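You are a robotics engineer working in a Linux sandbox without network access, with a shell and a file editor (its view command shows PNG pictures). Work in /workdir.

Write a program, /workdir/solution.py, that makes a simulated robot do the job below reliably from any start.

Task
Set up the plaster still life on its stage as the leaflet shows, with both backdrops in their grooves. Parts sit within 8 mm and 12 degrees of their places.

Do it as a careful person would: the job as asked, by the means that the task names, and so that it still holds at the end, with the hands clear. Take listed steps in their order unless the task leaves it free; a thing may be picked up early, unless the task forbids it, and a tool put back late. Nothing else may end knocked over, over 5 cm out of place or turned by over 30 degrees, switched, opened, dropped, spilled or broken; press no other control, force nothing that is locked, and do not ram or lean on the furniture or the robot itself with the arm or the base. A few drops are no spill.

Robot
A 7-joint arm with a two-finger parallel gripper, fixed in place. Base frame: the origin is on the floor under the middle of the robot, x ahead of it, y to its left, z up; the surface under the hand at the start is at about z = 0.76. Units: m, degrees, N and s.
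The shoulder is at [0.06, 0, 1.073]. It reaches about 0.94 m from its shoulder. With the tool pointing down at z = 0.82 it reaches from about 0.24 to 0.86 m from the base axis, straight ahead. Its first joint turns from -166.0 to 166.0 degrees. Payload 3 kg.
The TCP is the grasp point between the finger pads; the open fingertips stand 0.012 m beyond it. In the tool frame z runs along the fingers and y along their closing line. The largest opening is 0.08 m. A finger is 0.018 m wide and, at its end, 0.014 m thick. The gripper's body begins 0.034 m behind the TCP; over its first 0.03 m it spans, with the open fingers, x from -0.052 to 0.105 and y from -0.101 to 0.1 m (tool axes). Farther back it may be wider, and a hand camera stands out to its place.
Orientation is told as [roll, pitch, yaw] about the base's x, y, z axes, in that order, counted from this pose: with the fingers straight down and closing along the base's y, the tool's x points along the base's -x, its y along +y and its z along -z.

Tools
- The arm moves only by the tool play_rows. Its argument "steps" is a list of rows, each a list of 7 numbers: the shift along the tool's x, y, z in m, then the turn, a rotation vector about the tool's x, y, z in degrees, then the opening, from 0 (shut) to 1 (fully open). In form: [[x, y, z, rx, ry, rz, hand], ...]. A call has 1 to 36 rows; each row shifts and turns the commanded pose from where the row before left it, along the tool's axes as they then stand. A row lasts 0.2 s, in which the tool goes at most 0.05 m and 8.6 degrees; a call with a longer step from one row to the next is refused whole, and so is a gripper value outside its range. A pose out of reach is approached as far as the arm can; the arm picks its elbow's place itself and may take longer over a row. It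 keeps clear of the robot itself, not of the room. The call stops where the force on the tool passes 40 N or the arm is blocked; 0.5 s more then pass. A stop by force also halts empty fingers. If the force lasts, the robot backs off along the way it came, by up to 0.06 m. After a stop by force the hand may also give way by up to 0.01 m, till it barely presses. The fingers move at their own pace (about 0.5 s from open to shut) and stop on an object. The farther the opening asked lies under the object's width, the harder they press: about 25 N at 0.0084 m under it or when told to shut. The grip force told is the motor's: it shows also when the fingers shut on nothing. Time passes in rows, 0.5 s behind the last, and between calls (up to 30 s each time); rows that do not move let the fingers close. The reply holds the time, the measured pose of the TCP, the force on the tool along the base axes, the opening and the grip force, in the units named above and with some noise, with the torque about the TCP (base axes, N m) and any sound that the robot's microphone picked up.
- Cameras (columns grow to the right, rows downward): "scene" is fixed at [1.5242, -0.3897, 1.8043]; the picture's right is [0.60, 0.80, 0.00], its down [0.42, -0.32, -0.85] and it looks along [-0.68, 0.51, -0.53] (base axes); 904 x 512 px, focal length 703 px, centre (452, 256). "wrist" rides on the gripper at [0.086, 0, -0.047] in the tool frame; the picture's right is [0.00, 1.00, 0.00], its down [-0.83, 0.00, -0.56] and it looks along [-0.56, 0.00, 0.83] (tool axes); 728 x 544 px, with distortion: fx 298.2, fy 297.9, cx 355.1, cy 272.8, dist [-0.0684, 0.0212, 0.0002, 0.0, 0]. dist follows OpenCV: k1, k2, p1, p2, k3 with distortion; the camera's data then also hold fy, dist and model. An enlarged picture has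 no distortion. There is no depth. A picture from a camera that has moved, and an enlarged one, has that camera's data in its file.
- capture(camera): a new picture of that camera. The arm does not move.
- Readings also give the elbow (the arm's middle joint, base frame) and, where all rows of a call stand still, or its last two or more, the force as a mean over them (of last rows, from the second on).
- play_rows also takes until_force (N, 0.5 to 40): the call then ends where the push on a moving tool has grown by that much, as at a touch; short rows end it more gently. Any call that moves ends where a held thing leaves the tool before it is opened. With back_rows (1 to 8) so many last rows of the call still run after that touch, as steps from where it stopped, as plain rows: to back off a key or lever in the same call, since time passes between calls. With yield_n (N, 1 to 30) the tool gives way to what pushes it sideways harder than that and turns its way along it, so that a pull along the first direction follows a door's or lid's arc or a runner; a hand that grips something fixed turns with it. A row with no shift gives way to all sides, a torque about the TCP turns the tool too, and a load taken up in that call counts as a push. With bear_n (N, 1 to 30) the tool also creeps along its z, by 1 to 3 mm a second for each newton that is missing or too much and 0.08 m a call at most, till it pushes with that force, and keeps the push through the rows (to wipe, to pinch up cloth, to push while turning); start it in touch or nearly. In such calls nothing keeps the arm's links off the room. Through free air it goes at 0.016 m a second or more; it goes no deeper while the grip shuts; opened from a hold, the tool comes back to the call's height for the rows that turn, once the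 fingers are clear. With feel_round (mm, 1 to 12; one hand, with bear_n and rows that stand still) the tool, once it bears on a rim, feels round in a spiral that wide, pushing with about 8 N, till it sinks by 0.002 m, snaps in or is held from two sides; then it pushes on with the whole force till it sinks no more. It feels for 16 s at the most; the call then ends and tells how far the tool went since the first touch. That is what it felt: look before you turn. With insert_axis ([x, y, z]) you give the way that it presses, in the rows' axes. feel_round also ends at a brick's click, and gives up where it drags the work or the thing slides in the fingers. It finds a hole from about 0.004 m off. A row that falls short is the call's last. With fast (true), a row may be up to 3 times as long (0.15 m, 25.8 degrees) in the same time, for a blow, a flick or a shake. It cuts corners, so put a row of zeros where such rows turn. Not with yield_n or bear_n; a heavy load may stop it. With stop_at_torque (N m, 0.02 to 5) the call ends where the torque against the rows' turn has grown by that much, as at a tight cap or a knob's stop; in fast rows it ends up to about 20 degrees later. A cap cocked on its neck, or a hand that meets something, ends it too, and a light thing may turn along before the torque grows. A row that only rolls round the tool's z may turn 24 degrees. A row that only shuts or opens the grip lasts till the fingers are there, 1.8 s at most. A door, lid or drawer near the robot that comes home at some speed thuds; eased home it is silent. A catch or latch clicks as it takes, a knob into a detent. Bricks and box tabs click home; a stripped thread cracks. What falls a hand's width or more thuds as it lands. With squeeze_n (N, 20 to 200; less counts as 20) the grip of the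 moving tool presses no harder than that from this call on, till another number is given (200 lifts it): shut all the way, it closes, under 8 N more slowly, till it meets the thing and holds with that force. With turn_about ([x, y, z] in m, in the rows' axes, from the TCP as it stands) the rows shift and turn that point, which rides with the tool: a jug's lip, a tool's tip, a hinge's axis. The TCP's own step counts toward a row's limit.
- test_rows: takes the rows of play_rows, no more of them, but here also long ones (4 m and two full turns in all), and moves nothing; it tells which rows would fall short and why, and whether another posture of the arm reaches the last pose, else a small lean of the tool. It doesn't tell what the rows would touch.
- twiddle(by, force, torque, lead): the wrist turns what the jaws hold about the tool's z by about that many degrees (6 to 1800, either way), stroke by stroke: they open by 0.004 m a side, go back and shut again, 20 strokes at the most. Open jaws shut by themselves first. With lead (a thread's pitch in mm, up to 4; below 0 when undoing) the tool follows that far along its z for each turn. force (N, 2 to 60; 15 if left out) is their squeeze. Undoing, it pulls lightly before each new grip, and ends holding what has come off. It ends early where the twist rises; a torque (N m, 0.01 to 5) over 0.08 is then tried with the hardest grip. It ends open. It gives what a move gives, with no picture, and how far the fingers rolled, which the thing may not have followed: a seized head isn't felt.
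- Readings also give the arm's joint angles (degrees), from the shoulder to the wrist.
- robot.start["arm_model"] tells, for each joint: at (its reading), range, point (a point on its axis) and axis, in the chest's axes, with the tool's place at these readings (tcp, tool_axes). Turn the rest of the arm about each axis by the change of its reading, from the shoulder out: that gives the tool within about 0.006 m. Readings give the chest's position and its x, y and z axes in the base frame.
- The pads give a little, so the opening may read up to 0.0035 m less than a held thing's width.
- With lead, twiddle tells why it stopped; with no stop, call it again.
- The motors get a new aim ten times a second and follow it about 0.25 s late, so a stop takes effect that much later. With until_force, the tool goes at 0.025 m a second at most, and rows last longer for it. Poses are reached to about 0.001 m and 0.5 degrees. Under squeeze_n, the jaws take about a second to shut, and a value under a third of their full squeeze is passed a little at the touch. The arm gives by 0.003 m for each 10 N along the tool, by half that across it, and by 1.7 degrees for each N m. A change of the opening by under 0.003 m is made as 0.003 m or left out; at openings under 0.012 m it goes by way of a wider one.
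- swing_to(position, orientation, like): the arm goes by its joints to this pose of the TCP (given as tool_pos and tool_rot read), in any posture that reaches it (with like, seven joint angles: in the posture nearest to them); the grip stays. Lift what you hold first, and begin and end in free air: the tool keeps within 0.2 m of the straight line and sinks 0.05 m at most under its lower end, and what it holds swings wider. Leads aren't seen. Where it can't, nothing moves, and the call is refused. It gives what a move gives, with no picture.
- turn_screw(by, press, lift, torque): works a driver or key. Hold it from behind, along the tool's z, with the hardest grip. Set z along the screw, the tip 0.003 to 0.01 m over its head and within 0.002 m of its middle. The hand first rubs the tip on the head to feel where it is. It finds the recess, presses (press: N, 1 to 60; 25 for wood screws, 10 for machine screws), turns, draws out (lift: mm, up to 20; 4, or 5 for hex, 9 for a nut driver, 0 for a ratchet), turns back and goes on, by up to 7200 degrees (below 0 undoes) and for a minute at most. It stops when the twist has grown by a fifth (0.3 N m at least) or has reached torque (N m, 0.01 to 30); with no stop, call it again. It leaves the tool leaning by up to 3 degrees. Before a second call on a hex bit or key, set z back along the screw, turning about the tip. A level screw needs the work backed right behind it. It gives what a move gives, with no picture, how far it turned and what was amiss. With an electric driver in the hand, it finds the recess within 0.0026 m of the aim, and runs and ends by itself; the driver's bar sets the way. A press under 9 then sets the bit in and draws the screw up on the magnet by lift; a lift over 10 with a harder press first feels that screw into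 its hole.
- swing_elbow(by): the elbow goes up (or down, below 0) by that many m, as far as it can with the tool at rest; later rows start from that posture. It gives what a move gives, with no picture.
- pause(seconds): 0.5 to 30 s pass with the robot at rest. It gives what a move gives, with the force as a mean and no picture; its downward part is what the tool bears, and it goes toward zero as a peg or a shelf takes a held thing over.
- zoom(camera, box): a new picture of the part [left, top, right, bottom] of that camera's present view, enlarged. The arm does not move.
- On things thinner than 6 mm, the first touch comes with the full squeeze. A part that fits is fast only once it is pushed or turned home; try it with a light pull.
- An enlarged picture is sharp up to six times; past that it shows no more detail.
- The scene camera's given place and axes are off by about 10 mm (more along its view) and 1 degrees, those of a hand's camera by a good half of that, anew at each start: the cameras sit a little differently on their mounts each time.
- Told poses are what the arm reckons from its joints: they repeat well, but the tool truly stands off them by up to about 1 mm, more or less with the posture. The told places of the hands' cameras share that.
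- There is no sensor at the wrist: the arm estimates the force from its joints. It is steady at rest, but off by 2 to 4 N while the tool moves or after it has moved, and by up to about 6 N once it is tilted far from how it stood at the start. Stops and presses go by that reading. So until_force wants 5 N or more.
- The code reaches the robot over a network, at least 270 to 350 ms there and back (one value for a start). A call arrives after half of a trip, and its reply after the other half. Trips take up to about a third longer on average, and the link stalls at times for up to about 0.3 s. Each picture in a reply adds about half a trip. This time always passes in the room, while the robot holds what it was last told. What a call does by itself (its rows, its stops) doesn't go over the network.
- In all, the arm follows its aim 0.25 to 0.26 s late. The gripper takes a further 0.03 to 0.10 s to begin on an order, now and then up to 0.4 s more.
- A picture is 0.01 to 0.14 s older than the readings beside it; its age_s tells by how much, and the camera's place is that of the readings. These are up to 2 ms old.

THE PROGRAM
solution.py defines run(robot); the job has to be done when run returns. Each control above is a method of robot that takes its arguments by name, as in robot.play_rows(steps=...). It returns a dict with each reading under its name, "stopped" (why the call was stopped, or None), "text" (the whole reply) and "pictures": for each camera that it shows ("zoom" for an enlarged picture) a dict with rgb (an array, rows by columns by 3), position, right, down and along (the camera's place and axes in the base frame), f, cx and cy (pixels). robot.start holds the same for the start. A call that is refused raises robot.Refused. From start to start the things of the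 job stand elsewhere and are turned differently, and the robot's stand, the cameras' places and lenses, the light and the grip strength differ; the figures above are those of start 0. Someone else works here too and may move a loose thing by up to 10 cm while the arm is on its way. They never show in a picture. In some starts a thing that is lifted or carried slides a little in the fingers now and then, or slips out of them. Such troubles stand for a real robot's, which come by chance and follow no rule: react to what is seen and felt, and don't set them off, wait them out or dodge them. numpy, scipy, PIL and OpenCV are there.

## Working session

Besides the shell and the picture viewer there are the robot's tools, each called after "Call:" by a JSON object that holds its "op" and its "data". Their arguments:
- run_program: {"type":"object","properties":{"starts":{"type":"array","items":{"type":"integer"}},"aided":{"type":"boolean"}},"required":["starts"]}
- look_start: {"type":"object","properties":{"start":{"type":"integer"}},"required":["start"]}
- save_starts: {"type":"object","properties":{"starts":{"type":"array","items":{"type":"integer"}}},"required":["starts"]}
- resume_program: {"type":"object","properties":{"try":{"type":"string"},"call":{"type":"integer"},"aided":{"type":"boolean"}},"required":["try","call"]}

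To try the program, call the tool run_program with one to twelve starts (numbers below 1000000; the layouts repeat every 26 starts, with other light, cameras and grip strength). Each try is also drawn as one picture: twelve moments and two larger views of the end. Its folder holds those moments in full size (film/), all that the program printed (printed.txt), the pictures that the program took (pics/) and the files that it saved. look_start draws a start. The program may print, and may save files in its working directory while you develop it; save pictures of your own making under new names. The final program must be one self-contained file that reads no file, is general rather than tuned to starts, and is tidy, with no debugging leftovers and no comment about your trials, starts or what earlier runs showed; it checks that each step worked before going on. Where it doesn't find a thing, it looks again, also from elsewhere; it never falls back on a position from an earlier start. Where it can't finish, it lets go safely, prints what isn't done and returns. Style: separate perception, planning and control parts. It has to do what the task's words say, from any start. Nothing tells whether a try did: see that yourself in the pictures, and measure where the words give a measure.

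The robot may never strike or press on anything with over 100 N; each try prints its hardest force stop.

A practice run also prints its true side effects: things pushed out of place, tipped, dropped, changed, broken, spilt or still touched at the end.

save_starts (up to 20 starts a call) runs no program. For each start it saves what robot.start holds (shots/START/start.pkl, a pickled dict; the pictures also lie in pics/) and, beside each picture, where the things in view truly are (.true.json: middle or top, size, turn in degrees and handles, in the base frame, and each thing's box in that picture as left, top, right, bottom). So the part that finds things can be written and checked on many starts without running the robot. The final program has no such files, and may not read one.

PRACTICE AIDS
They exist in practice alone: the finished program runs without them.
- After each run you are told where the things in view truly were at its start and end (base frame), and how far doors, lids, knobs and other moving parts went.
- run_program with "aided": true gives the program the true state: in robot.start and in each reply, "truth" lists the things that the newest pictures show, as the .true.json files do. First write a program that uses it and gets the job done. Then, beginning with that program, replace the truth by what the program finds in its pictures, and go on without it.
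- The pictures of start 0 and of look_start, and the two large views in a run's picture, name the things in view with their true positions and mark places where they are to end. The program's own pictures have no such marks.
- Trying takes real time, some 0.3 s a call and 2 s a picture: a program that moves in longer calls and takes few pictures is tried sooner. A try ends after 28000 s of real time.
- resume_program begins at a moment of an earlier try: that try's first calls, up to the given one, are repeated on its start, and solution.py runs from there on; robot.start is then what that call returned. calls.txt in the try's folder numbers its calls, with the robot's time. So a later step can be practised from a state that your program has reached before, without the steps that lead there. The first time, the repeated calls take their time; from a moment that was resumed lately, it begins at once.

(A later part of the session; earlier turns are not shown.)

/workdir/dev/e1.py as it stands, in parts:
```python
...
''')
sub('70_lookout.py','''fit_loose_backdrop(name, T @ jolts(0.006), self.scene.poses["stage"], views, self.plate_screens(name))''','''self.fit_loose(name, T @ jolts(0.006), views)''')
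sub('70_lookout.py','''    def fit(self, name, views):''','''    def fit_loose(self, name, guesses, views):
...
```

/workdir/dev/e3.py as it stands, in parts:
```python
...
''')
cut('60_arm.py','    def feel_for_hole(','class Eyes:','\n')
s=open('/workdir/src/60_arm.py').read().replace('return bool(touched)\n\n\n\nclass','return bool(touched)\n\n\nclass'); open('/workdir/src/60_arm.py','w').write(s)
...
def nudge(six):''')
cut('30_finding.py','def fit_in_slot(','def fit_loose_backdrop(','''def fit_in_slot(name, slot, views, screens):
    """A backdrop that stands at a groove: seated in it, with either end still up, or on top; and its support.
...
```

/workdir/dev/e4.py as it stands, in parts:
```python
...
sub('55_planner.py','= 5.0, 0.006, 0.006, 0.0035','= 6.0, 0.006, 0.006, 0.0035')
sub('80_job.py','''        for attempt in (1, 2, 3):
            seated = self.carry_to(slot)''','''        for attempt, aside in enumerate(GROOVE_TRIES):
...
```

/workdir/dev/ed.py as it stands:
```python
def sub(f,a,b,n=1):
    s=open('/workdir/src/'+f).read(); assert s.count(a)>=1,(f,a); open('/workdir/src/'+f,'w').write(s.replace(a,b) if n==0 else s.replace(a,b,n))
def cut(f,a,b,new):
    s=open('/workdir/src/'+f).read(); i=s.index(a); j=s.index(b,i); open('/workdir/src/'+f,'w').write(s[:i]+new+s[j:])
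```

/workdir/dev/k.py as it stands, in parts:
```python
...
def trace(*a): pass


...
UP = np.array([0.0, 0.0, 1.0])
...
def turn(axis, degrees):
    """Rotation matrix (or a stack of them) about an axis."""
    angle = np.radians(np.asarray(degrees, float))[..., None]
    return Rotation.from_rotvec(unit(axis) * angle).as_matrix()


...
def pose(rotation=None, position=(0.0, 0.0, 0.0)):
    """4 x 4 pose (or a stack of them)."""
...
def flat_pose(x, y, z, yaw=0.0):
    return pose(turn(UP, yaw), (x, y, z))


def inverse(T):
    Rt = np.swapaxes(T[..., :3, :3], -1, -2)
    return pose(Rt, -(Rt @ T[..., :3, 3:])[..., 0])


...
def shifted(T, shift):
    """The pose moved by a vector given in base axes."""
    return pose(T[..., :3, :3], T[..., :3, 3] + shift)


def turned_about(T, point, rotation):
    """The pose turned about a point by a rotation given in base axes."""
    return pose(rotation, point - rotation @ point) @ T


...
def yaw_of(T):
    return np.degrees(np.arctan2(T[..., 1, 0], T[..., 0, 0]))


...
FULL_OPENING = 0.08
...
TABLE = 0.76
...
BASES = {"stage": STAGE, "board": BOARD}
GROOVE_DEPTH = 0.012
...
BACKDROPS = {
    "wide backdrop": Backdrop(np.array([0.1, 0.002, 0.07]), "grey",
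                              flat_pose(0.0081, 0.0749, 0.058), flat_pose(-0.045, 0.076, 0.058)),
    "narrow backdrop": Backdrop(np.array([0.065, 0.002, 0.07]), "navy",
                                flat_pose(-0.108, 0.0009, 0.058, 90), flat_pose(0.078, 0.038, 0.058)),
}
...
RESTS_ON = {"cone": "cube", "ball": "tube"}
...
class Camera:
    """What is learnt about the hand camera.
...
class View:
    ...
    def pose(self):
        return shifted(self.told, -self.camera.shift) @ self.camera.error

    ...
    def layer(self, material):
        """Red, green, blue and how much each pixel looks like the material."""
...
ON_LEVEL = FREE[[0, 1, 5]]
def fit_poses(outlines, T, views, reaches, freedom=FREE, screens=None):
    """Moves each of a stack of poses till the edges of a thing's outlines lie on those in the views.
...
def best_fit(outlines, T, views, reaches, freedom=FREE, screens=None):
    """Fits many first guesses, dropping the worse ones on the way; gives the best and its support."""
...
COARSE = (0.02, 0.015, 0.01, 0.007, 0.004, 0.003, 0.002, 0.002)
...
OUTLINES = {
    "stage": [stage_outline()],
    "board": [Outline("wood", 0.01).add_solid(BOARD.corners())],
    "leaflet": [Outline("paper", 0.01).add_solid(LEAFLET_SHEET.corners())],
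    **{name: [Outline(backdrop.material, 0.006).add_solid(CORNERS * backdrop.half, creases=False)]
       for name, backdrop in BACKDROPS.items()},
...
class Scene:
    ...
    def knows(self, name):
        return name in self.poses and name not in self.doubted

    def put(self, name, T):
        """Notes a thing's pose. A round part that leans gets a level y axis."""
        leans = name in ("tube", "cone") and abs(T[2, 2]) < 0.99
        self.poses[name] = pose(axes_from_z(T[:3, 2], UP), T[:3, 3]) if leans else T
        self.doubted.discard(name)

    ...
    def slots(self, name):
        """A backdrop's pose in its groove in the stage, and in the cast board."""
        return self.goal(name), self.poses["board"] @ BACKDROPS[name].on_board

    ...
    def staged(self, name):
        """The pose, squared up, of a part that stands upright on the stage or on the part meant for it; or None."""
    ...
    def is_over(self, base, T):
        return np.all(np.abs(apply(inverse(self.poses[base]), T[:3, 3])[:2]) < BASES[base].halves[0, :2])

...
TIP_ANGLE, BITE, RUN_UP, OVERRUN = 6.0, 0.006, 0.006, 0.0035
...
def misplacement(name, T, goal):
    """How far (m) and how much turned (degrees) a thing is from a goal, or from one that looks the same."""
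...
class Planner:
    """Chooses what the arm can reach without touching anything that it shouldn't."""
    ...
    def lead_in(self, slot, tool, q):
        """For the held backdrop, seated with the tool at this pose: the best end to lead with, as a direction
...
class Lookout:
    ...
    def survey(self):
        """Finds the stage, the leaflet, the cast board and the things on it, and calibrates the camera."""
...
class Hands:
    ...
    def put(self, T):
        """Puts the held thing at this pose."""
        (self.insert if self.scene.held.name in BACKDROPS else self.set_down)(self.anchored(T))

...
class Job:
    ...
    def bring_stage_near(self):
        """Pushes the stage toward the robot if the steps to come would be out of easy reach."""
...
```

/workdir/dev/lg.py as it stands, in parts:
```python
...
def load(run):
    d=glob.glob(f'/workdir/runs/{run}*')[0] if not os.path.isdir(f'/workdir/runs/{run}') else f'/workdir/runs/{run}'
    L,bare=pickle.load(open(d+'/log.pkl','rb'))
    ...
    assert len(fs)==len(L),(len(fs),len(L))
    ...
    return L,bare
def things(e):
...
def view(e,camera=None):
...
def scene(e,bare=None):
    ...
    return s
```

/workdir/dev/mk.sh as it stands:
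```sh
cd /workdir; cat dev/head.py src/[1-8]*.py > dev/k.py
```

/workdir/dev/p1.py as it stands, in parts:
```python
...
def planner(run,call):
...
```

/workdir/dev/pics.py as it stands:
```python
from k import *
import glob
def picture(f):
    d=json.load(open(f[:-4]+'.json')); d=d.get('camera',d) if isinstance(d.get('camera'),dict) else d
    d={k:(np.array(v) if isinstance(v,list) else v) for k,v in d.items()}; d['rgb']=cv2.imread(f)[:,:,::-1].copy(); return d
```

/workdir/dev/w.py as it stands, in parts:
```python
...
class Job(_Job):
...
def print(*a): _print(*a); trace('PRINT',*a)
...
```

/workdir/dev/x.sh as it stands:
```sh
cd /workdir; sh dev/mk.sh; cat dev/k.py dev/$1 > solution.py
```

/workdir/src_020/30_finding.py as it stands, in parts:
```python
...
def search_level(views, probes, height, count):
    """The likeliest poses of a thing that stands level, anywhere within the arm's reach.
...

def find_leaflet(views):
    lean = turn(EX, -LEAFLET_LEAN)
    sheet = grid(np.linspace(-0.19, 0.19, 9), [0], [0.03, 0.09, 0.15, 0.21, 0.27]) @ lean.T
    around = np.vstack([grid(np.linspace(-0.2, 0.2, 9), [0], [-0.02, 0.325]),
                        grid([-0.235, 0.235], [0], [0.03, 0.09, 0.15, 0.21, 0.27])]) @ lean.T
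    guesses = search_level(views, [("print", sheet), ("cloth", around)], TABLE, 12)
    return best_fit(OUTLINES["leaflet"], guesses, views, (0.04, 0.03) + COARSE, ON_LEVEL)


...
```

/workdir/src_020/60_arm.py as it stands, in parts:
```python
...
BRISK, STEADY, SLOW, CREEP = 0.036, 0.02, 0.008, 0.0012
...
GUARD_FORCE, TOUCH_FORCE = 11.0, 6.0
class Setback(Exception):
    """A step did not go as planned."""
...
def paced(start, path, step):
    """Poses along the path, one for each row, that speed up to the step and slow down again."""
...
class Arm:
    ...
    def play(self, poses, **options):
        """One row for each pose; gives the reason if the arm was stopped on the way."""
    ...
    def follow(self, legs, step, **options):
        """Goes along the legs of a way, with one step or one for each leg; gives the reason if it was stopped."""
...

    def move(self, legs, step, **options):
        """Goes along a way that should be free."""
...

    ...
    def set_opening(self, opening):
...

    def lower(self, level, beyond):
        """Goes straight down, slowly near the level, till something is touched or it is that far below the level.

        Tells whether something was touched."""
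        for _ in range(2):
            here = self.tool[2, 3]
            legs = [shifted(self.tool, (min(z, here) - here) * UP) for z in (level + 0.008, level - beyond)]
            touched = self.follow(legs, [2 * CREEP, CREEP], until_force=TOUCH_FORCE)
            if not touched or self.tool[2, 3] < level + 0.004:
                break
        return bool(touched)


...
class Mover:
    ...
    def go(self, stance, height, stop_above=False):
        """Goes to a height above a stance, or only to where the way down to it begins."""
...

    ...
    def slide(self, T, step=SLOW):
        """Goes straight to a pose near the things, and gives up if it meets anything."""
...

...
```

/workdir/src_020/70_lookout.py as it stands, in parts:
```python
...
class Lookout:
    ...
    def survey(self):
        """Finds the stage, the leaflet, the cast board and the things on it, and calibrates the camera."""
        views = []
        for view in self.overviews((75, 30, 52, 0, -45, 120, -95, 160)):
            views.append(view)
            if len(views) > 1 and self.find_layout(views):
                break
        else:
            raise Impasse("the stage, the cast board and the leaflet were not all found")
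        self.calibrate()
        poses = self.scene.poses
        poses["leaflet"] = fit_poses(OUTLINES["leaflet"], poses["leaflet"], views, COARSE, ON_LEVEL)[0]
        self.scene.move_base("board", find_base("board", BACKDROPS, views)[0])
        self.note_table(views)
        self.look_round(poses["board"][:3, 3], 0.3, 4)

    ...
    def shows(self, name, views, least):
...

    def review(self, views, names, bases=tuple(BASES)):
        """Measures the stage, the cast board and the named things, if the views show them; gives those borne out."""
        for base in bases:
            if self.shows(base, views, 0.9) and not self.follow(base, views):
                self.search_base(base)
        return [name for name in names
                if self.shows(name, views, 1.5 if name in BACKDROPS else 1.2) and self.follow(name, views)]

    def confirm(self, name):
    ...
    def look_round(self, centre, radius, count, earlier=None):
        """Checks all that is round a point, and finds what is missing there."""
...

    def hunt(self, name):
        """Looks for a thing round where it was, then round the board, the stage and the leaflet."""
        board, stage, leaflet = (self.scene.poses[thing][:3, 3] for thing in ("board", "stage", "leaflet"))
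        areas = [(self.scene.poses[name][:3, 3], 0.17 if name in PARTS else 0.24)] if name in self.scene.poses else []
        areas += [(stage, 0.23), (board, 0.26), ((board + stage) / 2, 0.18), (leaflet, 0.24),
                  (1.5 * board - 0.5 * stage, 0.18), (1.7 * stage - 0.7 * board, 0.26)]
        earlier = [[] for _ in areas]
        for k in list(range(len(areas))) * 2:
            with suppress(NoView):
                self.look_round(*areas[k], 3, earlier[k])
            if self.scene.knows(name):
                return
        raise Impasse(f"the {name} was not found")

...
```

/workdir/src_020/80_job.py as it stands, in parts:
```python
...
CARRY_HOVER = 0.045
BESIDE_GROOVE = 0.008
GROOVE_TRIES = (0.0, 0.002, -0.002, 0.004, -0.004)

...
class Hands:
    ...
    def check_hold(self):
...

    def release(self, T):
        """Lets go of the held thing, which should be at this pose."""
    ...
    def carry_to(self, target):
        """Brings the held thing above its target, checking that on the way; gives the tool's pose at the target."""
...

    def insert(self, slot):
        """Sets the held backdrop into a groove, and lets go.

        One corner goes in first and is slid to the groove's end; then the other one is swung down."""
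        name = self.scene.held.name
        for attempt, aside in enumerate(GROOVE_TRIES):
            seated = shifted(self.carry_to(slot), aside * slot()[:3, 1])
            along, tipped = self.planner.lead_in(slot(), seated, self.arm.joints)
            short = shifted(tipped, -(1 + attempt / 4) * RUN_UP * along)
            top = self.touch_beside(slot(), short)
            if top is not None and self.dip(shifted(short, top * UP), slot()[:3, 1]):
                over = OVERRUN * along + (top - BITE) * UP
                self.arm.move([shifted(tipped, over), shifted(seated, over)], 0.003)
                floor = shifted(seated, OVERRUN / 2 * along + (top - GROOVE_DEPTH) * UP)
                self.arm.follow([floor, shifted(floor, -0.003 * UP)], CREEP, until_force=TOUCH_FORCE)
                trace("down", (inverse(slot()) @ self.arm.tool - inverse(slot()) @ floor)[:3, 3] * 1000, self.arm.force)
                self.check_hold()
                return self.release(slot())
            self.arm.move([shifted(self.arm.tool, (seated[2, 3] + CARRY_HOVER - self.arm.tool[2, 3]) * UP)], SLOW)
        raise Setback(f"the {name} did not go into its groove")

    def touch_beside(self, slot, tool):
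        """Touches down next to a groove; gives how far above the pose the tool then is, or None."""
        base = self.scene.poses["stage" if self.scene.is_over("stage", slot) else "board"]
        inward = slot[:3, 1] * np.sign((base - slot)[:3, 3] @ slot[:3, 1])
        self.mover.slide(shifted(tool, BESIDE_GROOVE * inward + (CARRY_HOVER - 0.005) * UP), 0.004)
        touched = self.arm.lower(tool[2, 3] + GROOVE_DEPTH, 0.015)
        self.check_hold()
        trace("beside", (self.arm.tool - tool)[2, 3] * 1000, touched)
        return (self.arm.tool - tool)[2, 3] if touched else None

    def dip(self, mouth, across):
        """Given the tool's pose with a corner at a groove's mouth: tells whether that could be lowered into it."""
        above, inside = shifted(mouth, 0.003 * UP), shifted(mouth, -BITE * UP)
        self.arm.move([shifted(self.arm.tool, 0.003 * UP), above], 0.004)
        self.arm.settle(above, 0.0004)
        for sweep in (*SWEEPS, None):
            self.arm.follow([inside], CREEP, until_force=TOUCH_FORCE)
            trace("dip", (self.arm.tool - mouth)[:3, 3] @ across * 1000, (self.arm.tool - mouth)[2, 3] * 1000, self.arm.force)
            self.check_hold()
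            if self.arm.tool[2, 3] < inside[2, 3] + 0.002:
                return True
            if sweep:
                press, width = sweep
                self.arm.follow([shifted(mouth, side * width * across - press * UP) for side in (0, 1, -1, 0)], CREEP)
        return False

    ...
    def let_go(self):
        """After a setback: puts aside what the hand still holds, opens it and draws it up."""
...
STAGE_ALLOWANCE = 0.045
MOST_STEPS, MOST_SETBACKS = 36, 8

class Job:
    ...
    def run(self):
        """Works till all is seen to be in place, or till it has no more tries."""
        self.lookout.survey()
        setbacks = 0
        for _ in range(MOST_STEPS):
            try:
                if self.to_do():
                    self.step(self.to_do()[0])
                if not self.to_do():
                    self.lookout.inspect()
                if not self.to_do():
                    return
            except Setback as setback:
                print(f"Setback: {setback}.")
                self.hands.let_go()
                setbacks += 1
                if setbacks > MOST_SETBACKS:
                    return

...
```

View /workdir/dev/s.png

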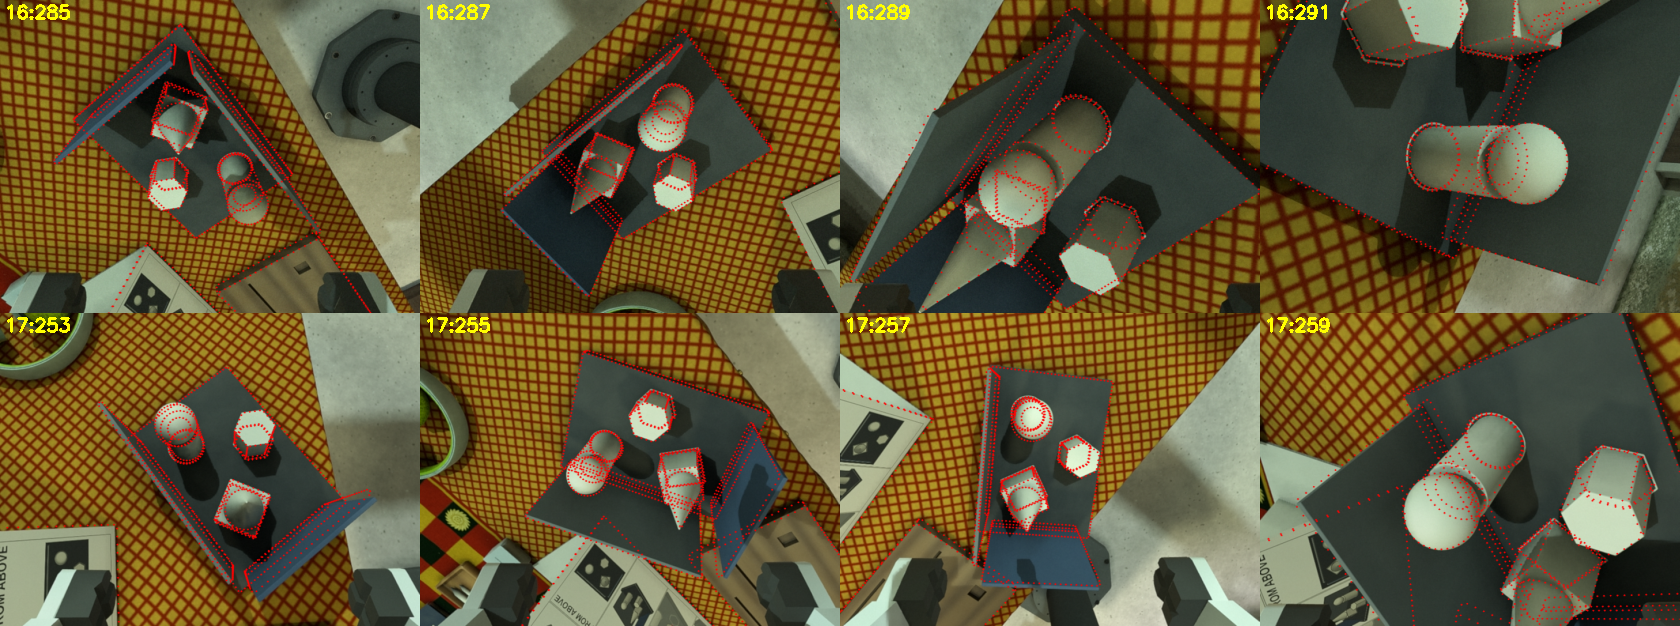

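```bash
cd /workdir/dev; cat ed.py; python - <<'E'
from ed import *
sub('30_finding.py','''    guesses = search_level(views, [("print", sheet), ("cloth", around)], TABLE, 12)
    return''','''    guesses = search_level(views, [("print", sheet), ("cloth", around)], TABLE, 30)
    guesses = guesses[np.argsort(np.sum(guesses[:, :2, 1] * guesses[:, :2, 3], 1) < 0, kind="stable")[:12]]
    return''')
sub('30_finding.py','''def find_leaflet(views):
''','''def find_leaflet(views):
    """The leaflet, which stands facing the robot's side of the table."""
''')
sub('70_lookout.py','''        return [name for name in names
                if self.shows(name, views, 1.5 if name in BACKDROPS else 1.2) and self.follow(name, views)]
''','''        return [name for name in names if self.shows(name, views, self.views_needed(name)) and self.follow(name, views)]
''')
sub('70_lookout.py','''    def review(self, views''','''    def views_needed(self, name):
        """How many views' worth of its edges it takes to measure a thing."""
        if name in BACKDROPS:
            return 1.5
        bears = any(below == name and self.scene.knows(above) and self.scene.staged(above) is not None
                    for above, below in RESTS_ON.items())
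        return 0.7 if bears else 1.2

    def review(self, views''')
cut('80_job.py','    def insert(self, slot):','    def dip(self','''    def insert(self, slot):
        """Sets the held backdrop into a groove, and lets go.

        One corner goes in first and is slid to the groove's end; then the other one is swung down."""
        name = self.scene.held.name
        for attempt, aside in enumerate(GROOVE_TRIES):
            seated = shifted(self.carry_to(slot), aside * slot()[:3, 1])
            along, tipped = self.planner.lead_in(slot(), seated, self.arm.joints)
            short = shifted(tipped, -(1 + 0.75 * attempt) * RUN_UP * along)
            top = self.touch_beside(slot(), short)
            if top is not None and top > GROOVE_DEPTH + MOST_SLIDE:
                self.regrip(slot(), seated, top)
                top = self.touch_beside(slot(), short)
            if top is not None and self.dip(shifted(short, top * UP), slot()[:3, 1]):
                over = OVERRUN * along + (top - BITE) * UP
                self.arm.move([shifted(tipped, over), shifted(seated, over)], 0.003)
                floor = shifted(seated, OVERRUN / 2 * along + (top - GROOVE_DEPTH) * UP)
                self.arm.follow([floor, shifted(floor, -0.003 * UP)], CREEP, until_force=TOUCH_FORCE)
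                trace("down", (inverse(slot()) @ self.arm.tool - inverse(slot()) @ floor)[:3, 3] * 1000, self.arm.force)
                self.check_hold()
                return self.release(slot())
            self.arm.move([shifted(self.arm.tool, (seated[2, 3] + CARRY_HOVER - self.arm.tool[2, 3]) * UP)], SLOW)
        raise Setback(f"the {name} did not go into its groove")

    def touch_beside(self, slot, tool, height=CARRY_HOVER):
        """Touches down next to a groove, from this height; gives how far above the pose the tool then is, or None."""
        base = self.scene.poses["stage" if self.scene.is_over("stage", slot) else "board"]
        inward = slot[:3, 1] * np.sign((base - slot)[:3, 3] @ slot[:3, 1])
        self.mover.slide(shifted(tool, BESIDE_GROOVE * inward + height * UP), 0.004)
        touched = self.arm.lower(tool[2, 3] + GROOVE_DEPTH, 0.015)
        self.check_hold()
        trace("beside", (self.arm.tool - tool)[2, 3] * 1000, touched)
        return (self.arm.tool - tool)[2, 3] if touched else None

    def regrip(self, slot, seated, top):
        """Squares up a backdrop that has slid down: lets it stand between the loosened fingers, and grips it anew."""
        top = self.touch_beside(slot, seated, top + 0.02)
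        if top is not None:
            self.arm.loosen(LOOSE_OPENING, shifted(self.arm.tool, (GROOVE_DEPTH - top) * UP))
            self.arm.set_opening(0.0)
            trace("regrip", (self.arm.tool - seated)[2, 3] * 1000, self.arm.opening, self.arm.force)
            self.check_hold()

''')
sub('80_job.py','''GROOVE_TRIES = ''','''MOST_SLIDE = 0.005
LOOSE_OPENING = 0.01
GROOVE_TRIES = ''')
sub('60_arm.py','''    def lower(self, level''','''    def loosen(self, opening, T):
        """Opens the fingers while going to a pose close by."""
        self.hand = opening / FULL_OPENING
        self.play(np.concatenate([self.tool[None], paced(self.tool, T, 0.004), [T, T]]), until_force=2 * GUARD_FORCE)

    def lower(self, level''')
sub('80_job.py','''        setbacks = 0
        for _ in range(MOST_STEPS):
            try:
''','''        setbacks, trouble_at = 0, None
        for _ in range(MOST_STEPS):
            try:
                if trouble_at is not None:
                    self.lookout.look_back(trouble_at)
                    trouble_at = None
''')
sub('80_job.py','''                self.hands.let_go()
                setbacks += 1
''','''                setbacks, trouble_at = setbacks + 1, self.arm.tool[:3, 3]
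                self.hands.let_go()
''')
sub('80_job.py','MOST_STEPS, MOST_SETBACKS = 36, 8','MOST_STEPS, MOST_SETBACKS = 50, 14')
sub('70_lookout.py','''    def hunt(self''','''    def look_back(self, point):
        """After a setback with the hand at this point: checks the stage or the cast board, whichever is nearer."""
        base = min(BASES, key=lambda base: np.linalg.norm(self.scene.poses[base][:3, 3] - point))
        self.mover.arm.set_opening(FULL_OPENING)
        with suppress(NoView):
            self.look_round(self.scene.poses[base][:3, 3], 0.25, 3)

    def hunt(self''')
E
sh mk.sh; python - <<'E'
from lg import *
for run in ['020_start13','017_start13','019_start13','018_start13','020_start24','017_start23','017_start2']:
    L,b=load(run); 
    cam=Camera.__new__(Camera); cam.__dict__.update(L[2]['camera'])
    views=[view(e,cam) for e in L[:2]]
    T,s=find_leaflet(views); print(run,T[:3,3].round(3),yaw_of(T).round(1),round(s,3))
E
python show.py 020_13:2,4 2 700
```

```text
def sub(f,a,b,n=1):
    s=open('/workdir/src/'+f).read(); assert s.count(a)>=1,(f,a); open('/workdir/src/'+f,'w').write(s.replace(a,b) if n==0 else s.replace(a,b,n))
def cut(f,a,b,new):
    s=open('/workdir/src/'+f).read(); i=s.index(a); j=s.index(b,i); open('/workdir/src/'+f,'w').write(s[:i]+new+s[j:])
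020_start13 [0.301 0.787 0.76 ] 164.8 0.216
017_start13 [0.304 0.749 0.76 ] -3.3 0.203
019_start13 [0.306 0.758 0.76 ] -1.3 0.319
018_start13 [0.306 0.758 0.76 ] -1.2 0.319
020_start24 [0.212 0.702 0.76 ] 1.4 0.315
017_start23 [0.617 0.379 0.76 ] -46.9 0.3
017_start2 [0.115 0.805 0.76 ] -1.6 0.316
```

View /workdir/dev/s.png

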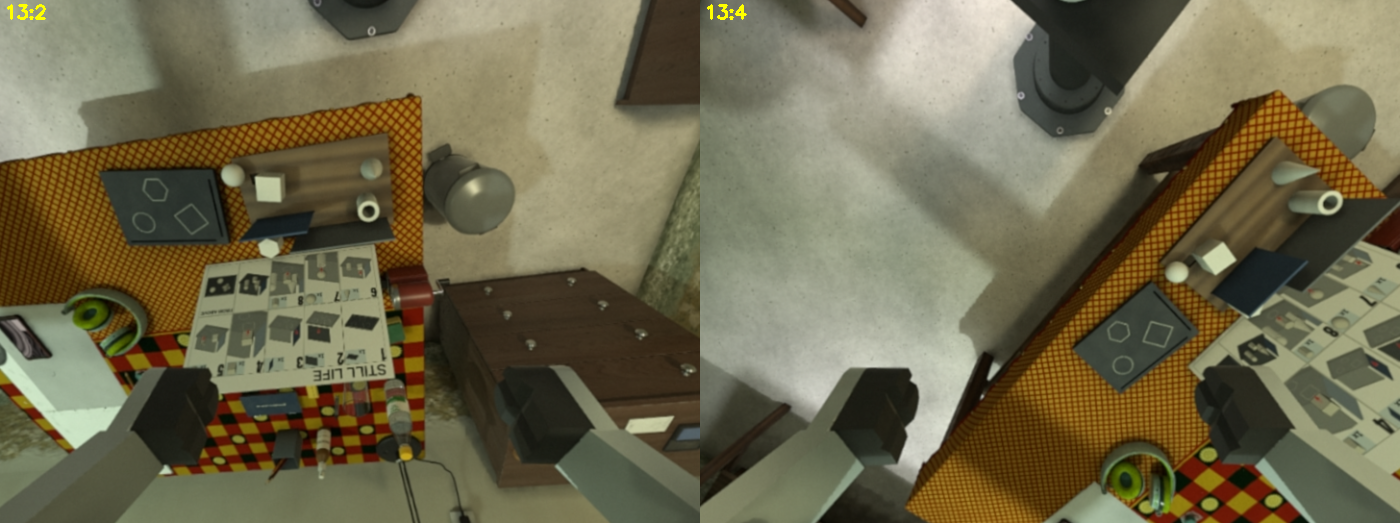

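```bash
cd /workdir/dev; cat > b_leaf.py <<'E'
from lg import *
import glob,sys
from multiprocessing import Pool
def one(d):
    try: L,b=load(d)
    except Exception as ex: return None
    tr=[things(e).get('leaflet') for e in L]; tr=[t for t in tr if t]
    if not tr: return None
    t=tr[0]; G=flat_pose(*t['centre'][:2],TABLE,t['yaw'])@pose(None,(0,-0.095,0))
    out=d
    ov=[e for e in L[:8] if e['who'][0]=='wide'][:2]
    for j in (len(ov),-1):
        cam=Camera.__new__(Camera); cam.__dict__.update(L[j]['camera'])
        views=[view(e,cam) for e in ov]
        T,s=find_leaflet(views); e=inverse(G)@T
        _,st=best_fit(OUTLINES['leaflet'],G,views,COARSE,ON_LEVEL)
        out+=' | %s %.1f s %.2f true %.2f'%((e[:2,3]*1000).round(),yaw_of(e),s,st)
    return out
ds=[d.split('/')[-1] for d in sorted(glob.glob('/workdir/runs/01[67]*')+glob.glob('/workdir/runs/020*'))]
with Pool(4) as p:
    for r in p.map(one,ds):
        if r: print(r)
E
nproc; time python b_leaf.py
python - <<'E'
from lg import *
L,b=load('020_start13')
cam=Camera.__new__(Camera); cam.__dict__.update(L[2]['camera'])
views=[view(e,cam) for e in L[:2]]
im=np.vstack([np.hstack([ (v.layer(m)[...,3]*255).astype(np.uint8) for m in ('print','cloth','paper')]) for v in views])
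cv2.imwrite('s.png',cv2.resize(im,None,fx=0.7,fy=0.7))
E
```

```text
2
016_start1 | [2. 5.] 0.5 s 0.45 true 0.46 | [-0. -0.] -0.2 s 0.47 true 0.47
016_start14 | [-1. -2.] -0.2 s 0.55 true 0.55 | [-0. -1.] -0.3 s 0.51 true 0.50
016_start3 | [9. 7.] 0.6 s 0.50 true 0.50 | [-1.  0.] 0.1 s 0.50 true 0.49
016_start4 | [6. 5.] -1.2 s 0.37 true 0.37 | [ 4. -2.] 0.5 s 0.40 true 0.40
017_start11 | [-12.   6.] -1.8 s 0.33 true 0.37 | [-2. -1.] 0.4 s 0.44 true 0.44
017_start13 | [-14.   4.] -3.3 s 0.20 true 0.26 | [ 0. -1.] -0.3 s 0.45 true 0.45
017_start18 | [3. 6.] -1.0 s 0.36 true 0.38 | [2. 0.] -0.2 s 0.46 true 0.46
017_start19 | [-6.  2.] -0.2 s 0.43 true 0.43 | [ 1. -0.] -0.3 s 0.45 true 0.45
017_start2 | [-3. 10.] -1.6 s 0.32 true 0.35 | [-0.  1.] 0.4 s 0.45 true 0.45
017_start21 | [-3. -2.] -1.5 s 0.41 true 0.41 | [ 0. -1.] -0.7 s 0.44 true 0.44
017_start23 | [1. 9.] -1.9 s 0.30 true 0.37 | [-0.  0.] -0.7 s 0.39 true 0.39
017_start5 | [-0. -5.] -0.3 s 0.46 true 0.46 | [ 2. -1.] -0.1 s 0.48 true 0.48
017_start6 | [ 7. -9.] 1.7 s 0.35 true 0.35 | [ 2. -2.] 0.4 s 0.38 true 0.37
017_start7 | [-5.  7.] -1.8 s 0.35 true 0.36 | [-3.  7.] -2.0 s 0.38 true 0.38
017_start8 | [-2.  4.] -0.7 s 0.38 true 0.38 | [-2.  8.] -2.7 s 0.28 true 0.27
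017_start9 | [-12.   0.] -0.6 s 0.40 true 0.40 | [-1. -1.] -0.3 s 0.37 true 0.37
020_start0 | [ -1. -12.] -0.9 s 0.43 true 0.42 | [-0. -0.] 0.5 s 0.50 true 0.50
020_start1 | [2. 5.] 0.4 s 0.45 true 0.46 | [-1. -0.] -0.3 s 0.46 true 0.47
020_start10 | [-1. -4.] 0.3 s 0.51 true 0.51 | [-1. -0.] 0.0 s 0.51 true 0.51
020_start12 | [10.  8.] -1.0 s 0.34 true 0.34 | [-2.  4.] -2.1 s 0.32 true 0.32
020_start13 | [-17.  42.] 164.8 s 0.22 true 0.27 | [ 0. -1.] -0.1 s 0.45 true 0.46
020_start15 | [ 7. -3.] 0.1 s 0.40 true 0.40 | [ 1. -3.] 0.7 s 0.37 true 0.37
020_start16 | [0. 6.] -0.0 s 0.41 true 0.41 | [ 1. -0.] -0.2 s 0.45 true 0.45
020_start17 | [-1. 16.] 0.4 s 0.43 true 0.42 | [ 2. -2.] -0.1 s 0.57 true 0.57
020_start20 | [ 5. -1.] -0.4 s 0.49 true 0.49 | [ 2. -1.] 0.1 s 0.50 true 0.49
020_start22 | [ 9. -1.] -0.2 s 0.41 true 0.41 | [ 1. -1.] 0.1 s 0.47 true 0.47
020_start24 | [-6.  7.] 1.4 s 0.31 true 0.40 | [-3.  1.] 0.4 s 0.49 true 0.49
020_start25 | [-8.  8.] 0.3 s 0.41 true 0.41 | [-5.  4.] -1.7 s 0.36 true 0.36
real	0m33.493s
user	0m58.971s
sys	0m5.975s
```

View /workdir/dev/s.png

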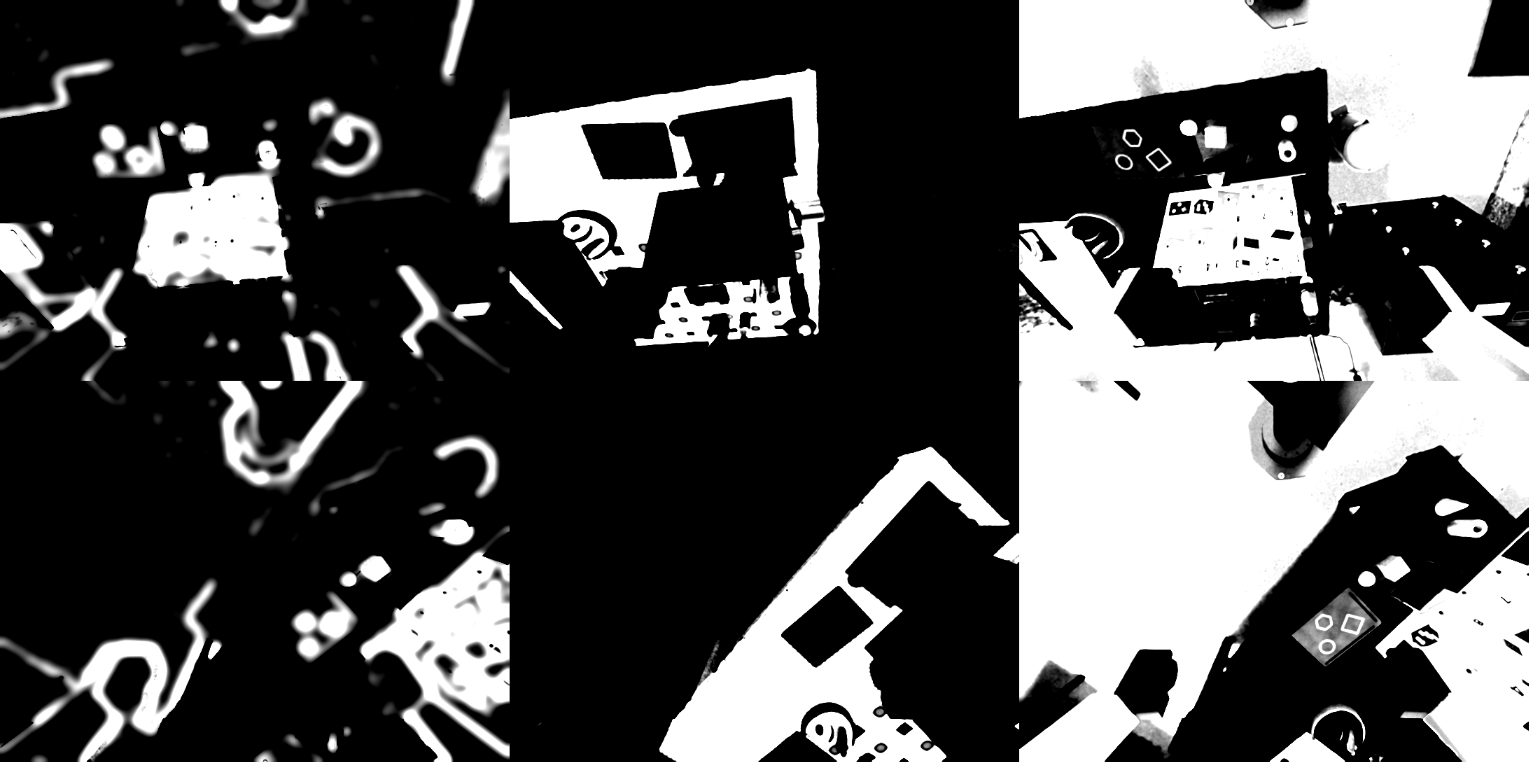

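```bash
cd /workdir/dev; python - <<'E'
from ed import *
sub('30_finding.py','''    guesses = guesses[np.argsort(np.sum(guesses[:, :2, 1] * guesses[:, :2, 3], 1) < 0, kind="stable")[:12]]
''','''    facing = np.sum(guesses[:, :2, 1] * guesses[:, :2, 3], 1) > 0
    guesses = guesses[facing][:12] if facing.any() else guesses
''')
sub('70_lookout.py','''        poses = self.scene.poses
        poses["leaflet"] = fit_poses(OUTLINES["leaflet"], poses["leaflet"], views, COARSE, ON_LEVEL)[0]
''','''        self.scene.put("leaflet", find_leaflet(views)[0])
''')
sub('70_lookout.py','''self.look_round(poses["board"][:3, 3], 0.3, 4)''','''self.look_round(self.scene.poses["board"][:3, 3], 0.3, 4)''')
E
sh mk.sh; python b_leaf.py | grep -E "start13|start8|start12"; cat wrap_ins.py; cat chk.py | head -50
```

```text
017_start13 | [-14.   4.] -3.3 s 0.20 true 0.26 | [ 0. -1.] -0.3 s 0.45 true 0.45
017_start8 | [-2.  4.] -0.7 s 0.38 true 0.38 | [-2.  8.] -2.7 s 0.27 true 0.27
020_start12 | [10.  8.] -1.0 s 0.34 true 0.34 | [-2.  5.] -2.2 s 0.32 true 0.32
020_start13 | [83. -4.] -1.3 s 0.22 true 0.27 | [ 0. -1.] -0.1 s 0.45 true 0.46

def _drill(self):
    self.lookout.survey(); self.bring_stage_near()
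    errs=iter([(0,0),(0,0),(2.5,1),(-2.5,-1),(0,1.5),(0,-1.5),(2,2.5),(-2,-2.5)]+[(0,0)]*9)
    real=self.hands.insert
    def insert(slot):
        e=np.append(next(errs),0)/1000; trace('INJECT',e*1000)
        real(lambda: shifted(slot(),self.scene.poses['stage'][:3,:3]@(e if 'wide' in name else e[[1,0,2]])) if self.scene.is_over('stage',slot()) else shifted(slot(),self.scene.poses['board'][:3,:3]@e))
        self.scene.put(name,slot())
    self.hands.insert=insert
    for name,way in [(n,w) for w in (Planner.way_to_stage,Planner.way_aside)*2+(Planner.way_to_stage,) for n in BACKDROPS]:
        try: self.move(name,way)
        except Setback as s: print('Setback',s); self.hands.let_go()
Job.run=_drill
"""reads the tool's reply (stdin) or the last truth in the logs (args) and measures the end state"""
import re,sys,numpy as np
P={'wide backdrop':(8.1,74.9,.836,0,180),'narrow backdrop':(-108,.9,.836,90,180),'plaster cube':(-48.1,22.9,.802,30,90),'plaster tube':(62.1,28.9,.812,0,0),'plaster cone':(-48.1,22.9,.866,0,0),'plaster ball':(62.1,28.9,.864,0,0),'plaster prism':(12,-44.2,.804,0,60)}
def judge(tag,th):
    if 'still-life stage' not in th: print(tag,'no stage'); return
    c,y=th['still-life stage']; a=np.radians(y); R=np.array([[np.cos(a),-np.sin(a)],[np.sin(a),np.cos(a)]]); out=[]; ok=True
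    for n,(px,py,z,yaw,per) in P.items():
        if n not in th: out.append(n+' UNSEEN'); ok=False; continue
        p,t=th[n]; d=np.linalg.norm(np.append(R.T@(p[:2]-c[:2])*1000-[px,py],(p[2]-z)*1000)); e=abs((t-y-yaw+per/2)%per-per/2) if per else 0
        bad=d>8 or e>12 or abs(p[2]-z)>.0025; ok&=not bad; out.append('%s %.1f%s%s'%(n.replace('plaster ','')[:5],d,'/%.0f'%e if per else '',' BAD' if bad else ''))
    print(tag,'OK ' if ok else 'FAIL',' | '.join(out))
if len(sys.argv)>1:
    import glob,pickle,os
    for pat in sys.argv[1:]:
      for d in sorted(glob.glob(f'/workdir/runs/{pat}*')):
        L,_=pickle.load(open(d+'/log.pkl','rb')); th={}
        for e in L:
            t=e['truth'] or []
            if isinstance(t,dict): t=[x for v in t.values() for x in (v if isinstance(v,list) else [])]
            for x in t:
                if isinstance(x,dict) and 'centre' in x: th[x['name']]=(np.array(x['centre']),x.get('yaw',x.get('turn',0)))
        judge(os.path.basename(d),th)
else:
    for line in sys.stdin:
        m=re.match(r'\s*(\d+)',line)
        th={n.strip():(np.array(eval(c)),float(y)) for n,c,y in re.findall(r'([a-z\- ]+) middle (\[[^\]]*\]), turned (-?[\d.]+)',line)}
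        if th: judge(m.group(1) if m else '',th)
```

```bash
cd /workdir/dev; cat > wrap_slide.py <<'E'

def _drill(self):
    self.lookout.survey(); self.bring_stage_near()
    errs=[(14,0),(25,6),(25,-6),(20,10),(20,-10),(0,4),(0,-4),(30,0),(14,-3),(14,3)]
    k=int(abs(self.scene.poses['stage'][0,3])*1000)%10; errs=iter(errs[k:]+errs[:k]+[(0,0)]*30)
    real=self.hands.take
    def take(name,plan):
        dz,rot=next(errs) if fresh.pop() else (0,0); fresh.append(False)
        dz=min(dz,(0.07-plan.grasp.tool[2,3])*1000+7); trace('INJECT',dz,rot)
        T=plan.pick.tool; T=shifted(turned_about(T,T[:3,3],turn(plan.pick.place[:3,1],rot*(1 if dz>10 else 0.6))),dz/1000*UP)
        real(name,plan._replace(pick=plan.pick._replace(tool=T)))
    self.hands.take=take
    for name,way,i in [(n,w,i) for w,i in ((Planner.way_to_stage,0),(Planner.way_aside,1),(Planner.way_to_stage,0)) for n in BACKDROPS]:
        fresh=[True]
        for _ in range(3):
            try: self.move(name,way)
            except Setback as s: print('Setback',s); self.hands.let_go(); continue
            d,a=misplacement(name,self.scene.poses[name],self.scene.slots(name)[i])
            if d<0.004 and a<1: break
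Job.run=_drill
E
cat wrap.py wrap_slide.py > w.py; sh x.sh w.py; cd ..; python -c "import solution"
```

```text
(no output)
```

Call:
{"op": "run_program", "data": {"starts": [3,9,10,13,14], "aided": true}}

```text
start 3: the program ran to its end; ended at 813 s after 311 calls; force stops 0; side effects: none; picture: runs/021_start3/film.png
truly, at the start (base frame, m): still-life stage middle [0.517, 0.643, 0.769], turned 11.0 degrees; wide backdrop middle [0.123, 0.704, 0.834], turned -5.0 degrees; narrow backdrop middle [0.242, 0.656, 0.834], turned -5.0 degrees; plaster cube middle [0.117, 0.575, 0.8], turned -5.0 degrees; plaster tube middle [-0.044, 0.664, 0.78], turned -95.0 degrees; plaster cone middle [0.032, 0.55, 0.816], turned -129.0 degrees; plaster ball middle [0.384, 0.583, 0.782], turned -154.0 degrees; plaster prism middle [0.187, 0.543, 0.802], turned -125.0 degrees
truly, at the end (base frame, m): still-life stage middle [0.513, 0.644, 0.769], turned 12.0 degrees; wide backdrop middle [0.506, 0.722, 0.836], turned -168.0 degrees; narrow backdrop middle [0.404, 0.622, 0.836], turned -78.0 degrees; plaster cube middle [0.117, 0.575, 0.8], turned -5.0 degrees; plaster tube middle [-0.044, 0.664, 0.78], turned -95.0 degrees; plaster cone middle [0.032, 0.55, 0.816], turned -129.0 degrees; plaster ball middle [0.381, 0.582, 0.782], turned -152.0 degrees; plaster prism middle [0.187, 0.542, 0.802], turned -125.0 degrees
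truly, parts that move: eraser case lid turns from 0 (shut) to 120 (open) degrees: -0 at the start, -0 to -0 on the way, -0 at the end; sharpener crank turns from 0 (shut) to 360 (open) degrees: 0 at the start, 0 to 0 on the way, 0 at the end; plain ear cup turns from 0 (shut) to 95 (open) degrees: 0 at the start, 0 to 0 on the way, 0 at the end; keyed ear cup turns from 0 (shut) to 95 (open) degrees: 0 at the start, 0 to 0 on the way, 0 at the end
Setback the arm was stopped: stopped in row 13: the held thing left the tool; the commanded pose is now the measured one
Not done: cube, tube, cone, ball, prism.

start 9: the program ran to its end; ended at 1166 s after 445 calls; force stops 0; side effects: none; picture: runs/021_start9/film.png
truly, at the start (base frame, m): still-life stage middle [0.702, 0.054, 0.769], turned -29.0 degrees; wide backdrop middle [0.525, 0.387, 0.834], turned -48.0 degrees; narrow backdrop middle [0.579, 0.27, 0.834], turned -48.0 degrees; plaster cube middle [0.486, 0.346, 0.8], turned 33.0 degrees; plaster tube middle [0.37, 0.495, 0.78], turned 42.0 degrees; plaster cone middle [0.315, 0.318, 0.805], turned 138.0 degrees; plaster ball middle [0.408, 0.264, 0.798], turned 175.0 degrees; plaster prism middle [0.497, 0.245, 0.802], turned -48.0 degrees; cast board middle [0.499, 0.303, 0.768], turned -48.0 degrees
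truly, at the end (base frame, m): still-life stage middle [0.702, 0.054, 0.769], turned -29.0 degrees; wide backdrop middle [0.744, 0.115, 0.836], turned -29.0 degrees; narrow backdrop middle [0.61, 0.104, 0.836], turned -119.0 degrees; plaster cube middle [0.484, 0.342, 0.8], turned 32.0 degrees; plaster tube middle [0.37, 0.495, 0.78], turned 42.0 degrees; plaster cone middle [0.313, 0.317, 0.805], turned 140.0 degrees; plaster ball middle [0.406, 0.263, 0.798], turned 174.0 degrees; plaster prism middle [0.494, 0.242, 0.802], turned -49.0 degrees; cast board middle [0.496, 0.299, 0.768], turned -49.0 degrees; still-life leaflet middle [0.713, 0.404, 0.893], turned -45.0 degrees
truly, parts that move: sharpener crank turns from 0 (shut) to 360 (open) degrees: 0 at the start, 0 to 0 on the way, 0 at the end; eraser case lid turns from 0 (shut) to 120 (open) degrees: -0 at the start, -0 to -0 on the way, -0 at the end; plain ear cup turns from 0 (shut) to 95 (open) degrees: 0 at the start, 0 to 0 on the way, 0 at the end; keyed ear cup turns from 0 (shut) to 95 (open) degrees: 0 at the start, 0 to 0 on the way, 0 at the end
Setback the narrow backdrop did not go into its groove
Setback: the narrow backdrop did not go into its groove.
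Not done: cube, tube, cone, ball, prism.

start 10: the program ran to its end; ended at 1396 s after 548 calls; force stops 0; side effects: none; picture: runs/021_start10/film.png
truly, at the start (base frame, m): still-life stage middle [0.603, 0.556, 0.769], turned -5.0 degrees; wide backdrop middle [0.179, 0.606, 0.834], turned -3.0 degrees; narrow backdrop middle [0.3, 0.562, 0.834], turned -3.0 degrees; plaster cube middle [0.154, 0.444, 0.8], turned 27.0 degrees; plaster tube middle [0.066, 0.565, 0.81], turned 166.0 degrees; plaster cone middle [0.07, 0.469, 0.816], turned 73.0 degrees; plaster ball middle [0.162, 0.555, 0.798], turned 39.0 degrees; plaster prism middle [0.287, 0.502, 0.802], turned -146.0 degrees; cast board middle [0.22, 0.528, 0.768], turned -3.0 degrees; still-life leaflet middle [0.318, 0.79, 0.893], turned 0.0 degrees
truly, at the end (base frame, m): still-life stage middle [0.603, 0.544, 0.769], turned -2.0 degrees; wide backdrop middle [0.614, 0.618, 0.836], turned -3.0 degrees; narrow backdrop middle [0.495, 0.549, 0.836], turned -93.0 degrees; plaster cube middle [0.154, 0.443, 0.8], turned 26.0 degrees; plaster tube middle [0.067, 0.564, 0.81], turned 166.0 degrees; plaster cone middle [0.07, 0.469, 0.816], turned 73.0 degrees; plaster ball middle [0.163, 0.554, 0.798], turned 39.0 degrees; plaster prism middle [0.287, 0.5, 0.802], turned -146.0 degrees
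truly, parts that move: sharpener crank turns from 0 (shut) to 360 (open) degrees: 0 at the start, 0 to 0 on the way, 0 at the end; eraser case lid turns from 0 (shut) to 120 (open) degrees: -0 at the start, -0 to -0 on the way, -0 at the end; plain ear cup turns from 0 (shut) to 95 (open) degrees: 0 at the start, 0 to 0 on the way, 0 at the end; keyed ear cup turns from 0 (shut) to 95 (open) degrees: 0 at the start, 0 to 0 on the way, 0 at the end; headphones power key slides from 0 (shut) to 1 (open) mm: -0 at the start, -0 to -0 on the way, -0 at the end
Setback the narrow backdrop did not go into its groove
Setback: the narrow backdrop did not go into its groove.
Not done: cube, tube, cone, ball, prism.

start 13: the program ran to its end; ended at 817 s after 311 calls; force stops 0; side effects: none; picture: runs/021_start13/film.png
truly, at the start (base frame, m): still-life stage middle [0.554, 0.593, 0.769], turned -7.0 degrees; wide backdrop middle [0.175, 0.677, 0.834], turned 1.0 degrees; narrow backdrop middle [0.299, 0.64, 0.834], turned 1.0 degrees; plaster cube middle [0.307, 0.57, 0.8], turned 169.0 degrees; plaster tube middle [0.117, 0.635, 0.81], turned -169.0 degrees; plaster cone middle [0.099, 0.568, 0.816], turned -30.0 degrees; plaster ball middle [0.378, 0.538, 0.798], turned -176.0 degrees; plaster prism middle [0.338, 0.693, 0.802], turned 148.0 degrees
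truly, at the end (base frame, m): still-life stage middle [0.554, 0.592, 0.769], turned -6.0 degrees; wide backdrop middle [0.57, 0.661, 0.836], turned 174.0 degrees; narrow backdrop middle [0.447, 0.604, 0.836], turned -96.0 degrees; plaster cube middle [0.307, 0.57, 0.8], turned 169.0 degrees; plaster tube middle [0.117, 0.635, 0.81], turned -169.0 degrees; plaster cone middle [0.099, 0.568, 0.816], turned -30.0 degrees; plaster ball middle [0.378, 0.537, 0.798], turned -176.0 degrees; plaster prism middle [0.338, 0.693, 0.802], turned 148.0 degrees
truly, parts that move: sharpener crank turns from 0 (shut) to 360 (open) degrees: 0 at the start, 0 to 0 on the way, 0 at the end; eraser case lid turns from 0 (shut) to 120 (open) degrees: -0 at the start, -0 to -0 on the way, -0 at the end; plain ear cup turns from 0 (shut) to 95 (open) degrees: 0 at the start, 0 to 0 on the way, 0 at the end; keyed ear cup turns from 0 (shut) to 95 (open) degrees: 0 at the start, 0 to 0 on the way, 0 at the end; headphones power key slides from 0 (shut) to 1 (open) mm: -0 at the start, -0 to -0 on the way, -0 at the end
Not done: cube, tube, cone, ball, prism.

start 14: the program ran to its end; ended at 504 s after 120 calls; force stops 0; side effects: none; picture: runs/021_start14/film.png
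truly, at the start (base frame, m): still-life stage middle [0.511, 0.542, 0.769], turned -177.0 degrees; wide backdrop middle [0.098, 0.606, 0.834], turned 2.0 degrees; narrow backdrop middle [0.222, 0.572, 0.834], turned 2.0 degrees; plaster cube middle [0.215, 0.444, 0.8], turned -94.0 degrees; plaster tube middle [0.123, 0.452, 0.81], turned 109.0 degrees; plaster cone middle [0.19, 0.514, 0.816], turned -168.0 degrees; plaster ball middle [0.259, 0.521, 0.798], turned 27.0 degrees; plaster prism middle [0.281, 0.624, 0.802], turned -120.0 degrees; cast board middle [0.145, 0.531, 0.768], turned 2.0 degrees
truly, at the end (base frame, m): still-life stage middle [0.51, 0.542, 0.769], turned -177.0 degrees; wide backdrop middle [0.505, 0.472, 0.836], turned 3.0 degrees; narrow backdrop middle [0.617, 0.548, 0.842], turned 92.0 degrees; plaster cube middle [0.215, 0.444, 0.8], turned -94.0 degrees; plaster tube middle [0.123, 0.452, 0.81], turned 109.0 degrees; plaster cone middle [0.19, 0.514, 0.816], turned -168.0 degrees; plaster ball middle [0.259, 0.521, 0.798], turned 27.0 degrees; plaster prism middle [0.281, 0.624, 0.802], turned -120.0 degrees; plain ear cup middle [0.801, 0.78, 0.801], turned to 0.0 degrees (shut 0.0, open 95.0)
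truly, parts that move: sharpener crank turns from 0 (shut) to 360 (open) degrees: 0 at the start, 0 to 0 on the way, 0 at the end; eraser case lid turns from 0 (shut) to 120 (open) degrees: -0 at the start, -0 to -0 on the way, -0 at the end; plain ear cup turns from 0 (shut) to 95 (open) degrees: 0 at the start, 0 to 0 on the way, 0 at the end; keyed ear cup turns from 0 (shut) to 95 (open) degrees: 0 at the start, 0 to 0 on the way, 0 at the end
Setback there is no place to look from
Setback there is no place to look from
Setback there is no place to look from
Setback there is no place to look from
Setback there is no place to look from
Setback there is no place to look from
Setback there is no place to look from
Setback there is no place to look from
Setback there is no place to look from
Setback there is no place to look from
Setback there is no place to look from
Setback there is no place to look from
Setback there is no place to look from
Setback there is no place to look from
Setback there is no place to look from
Not done: cube, tube, cone, ball, prism.
```

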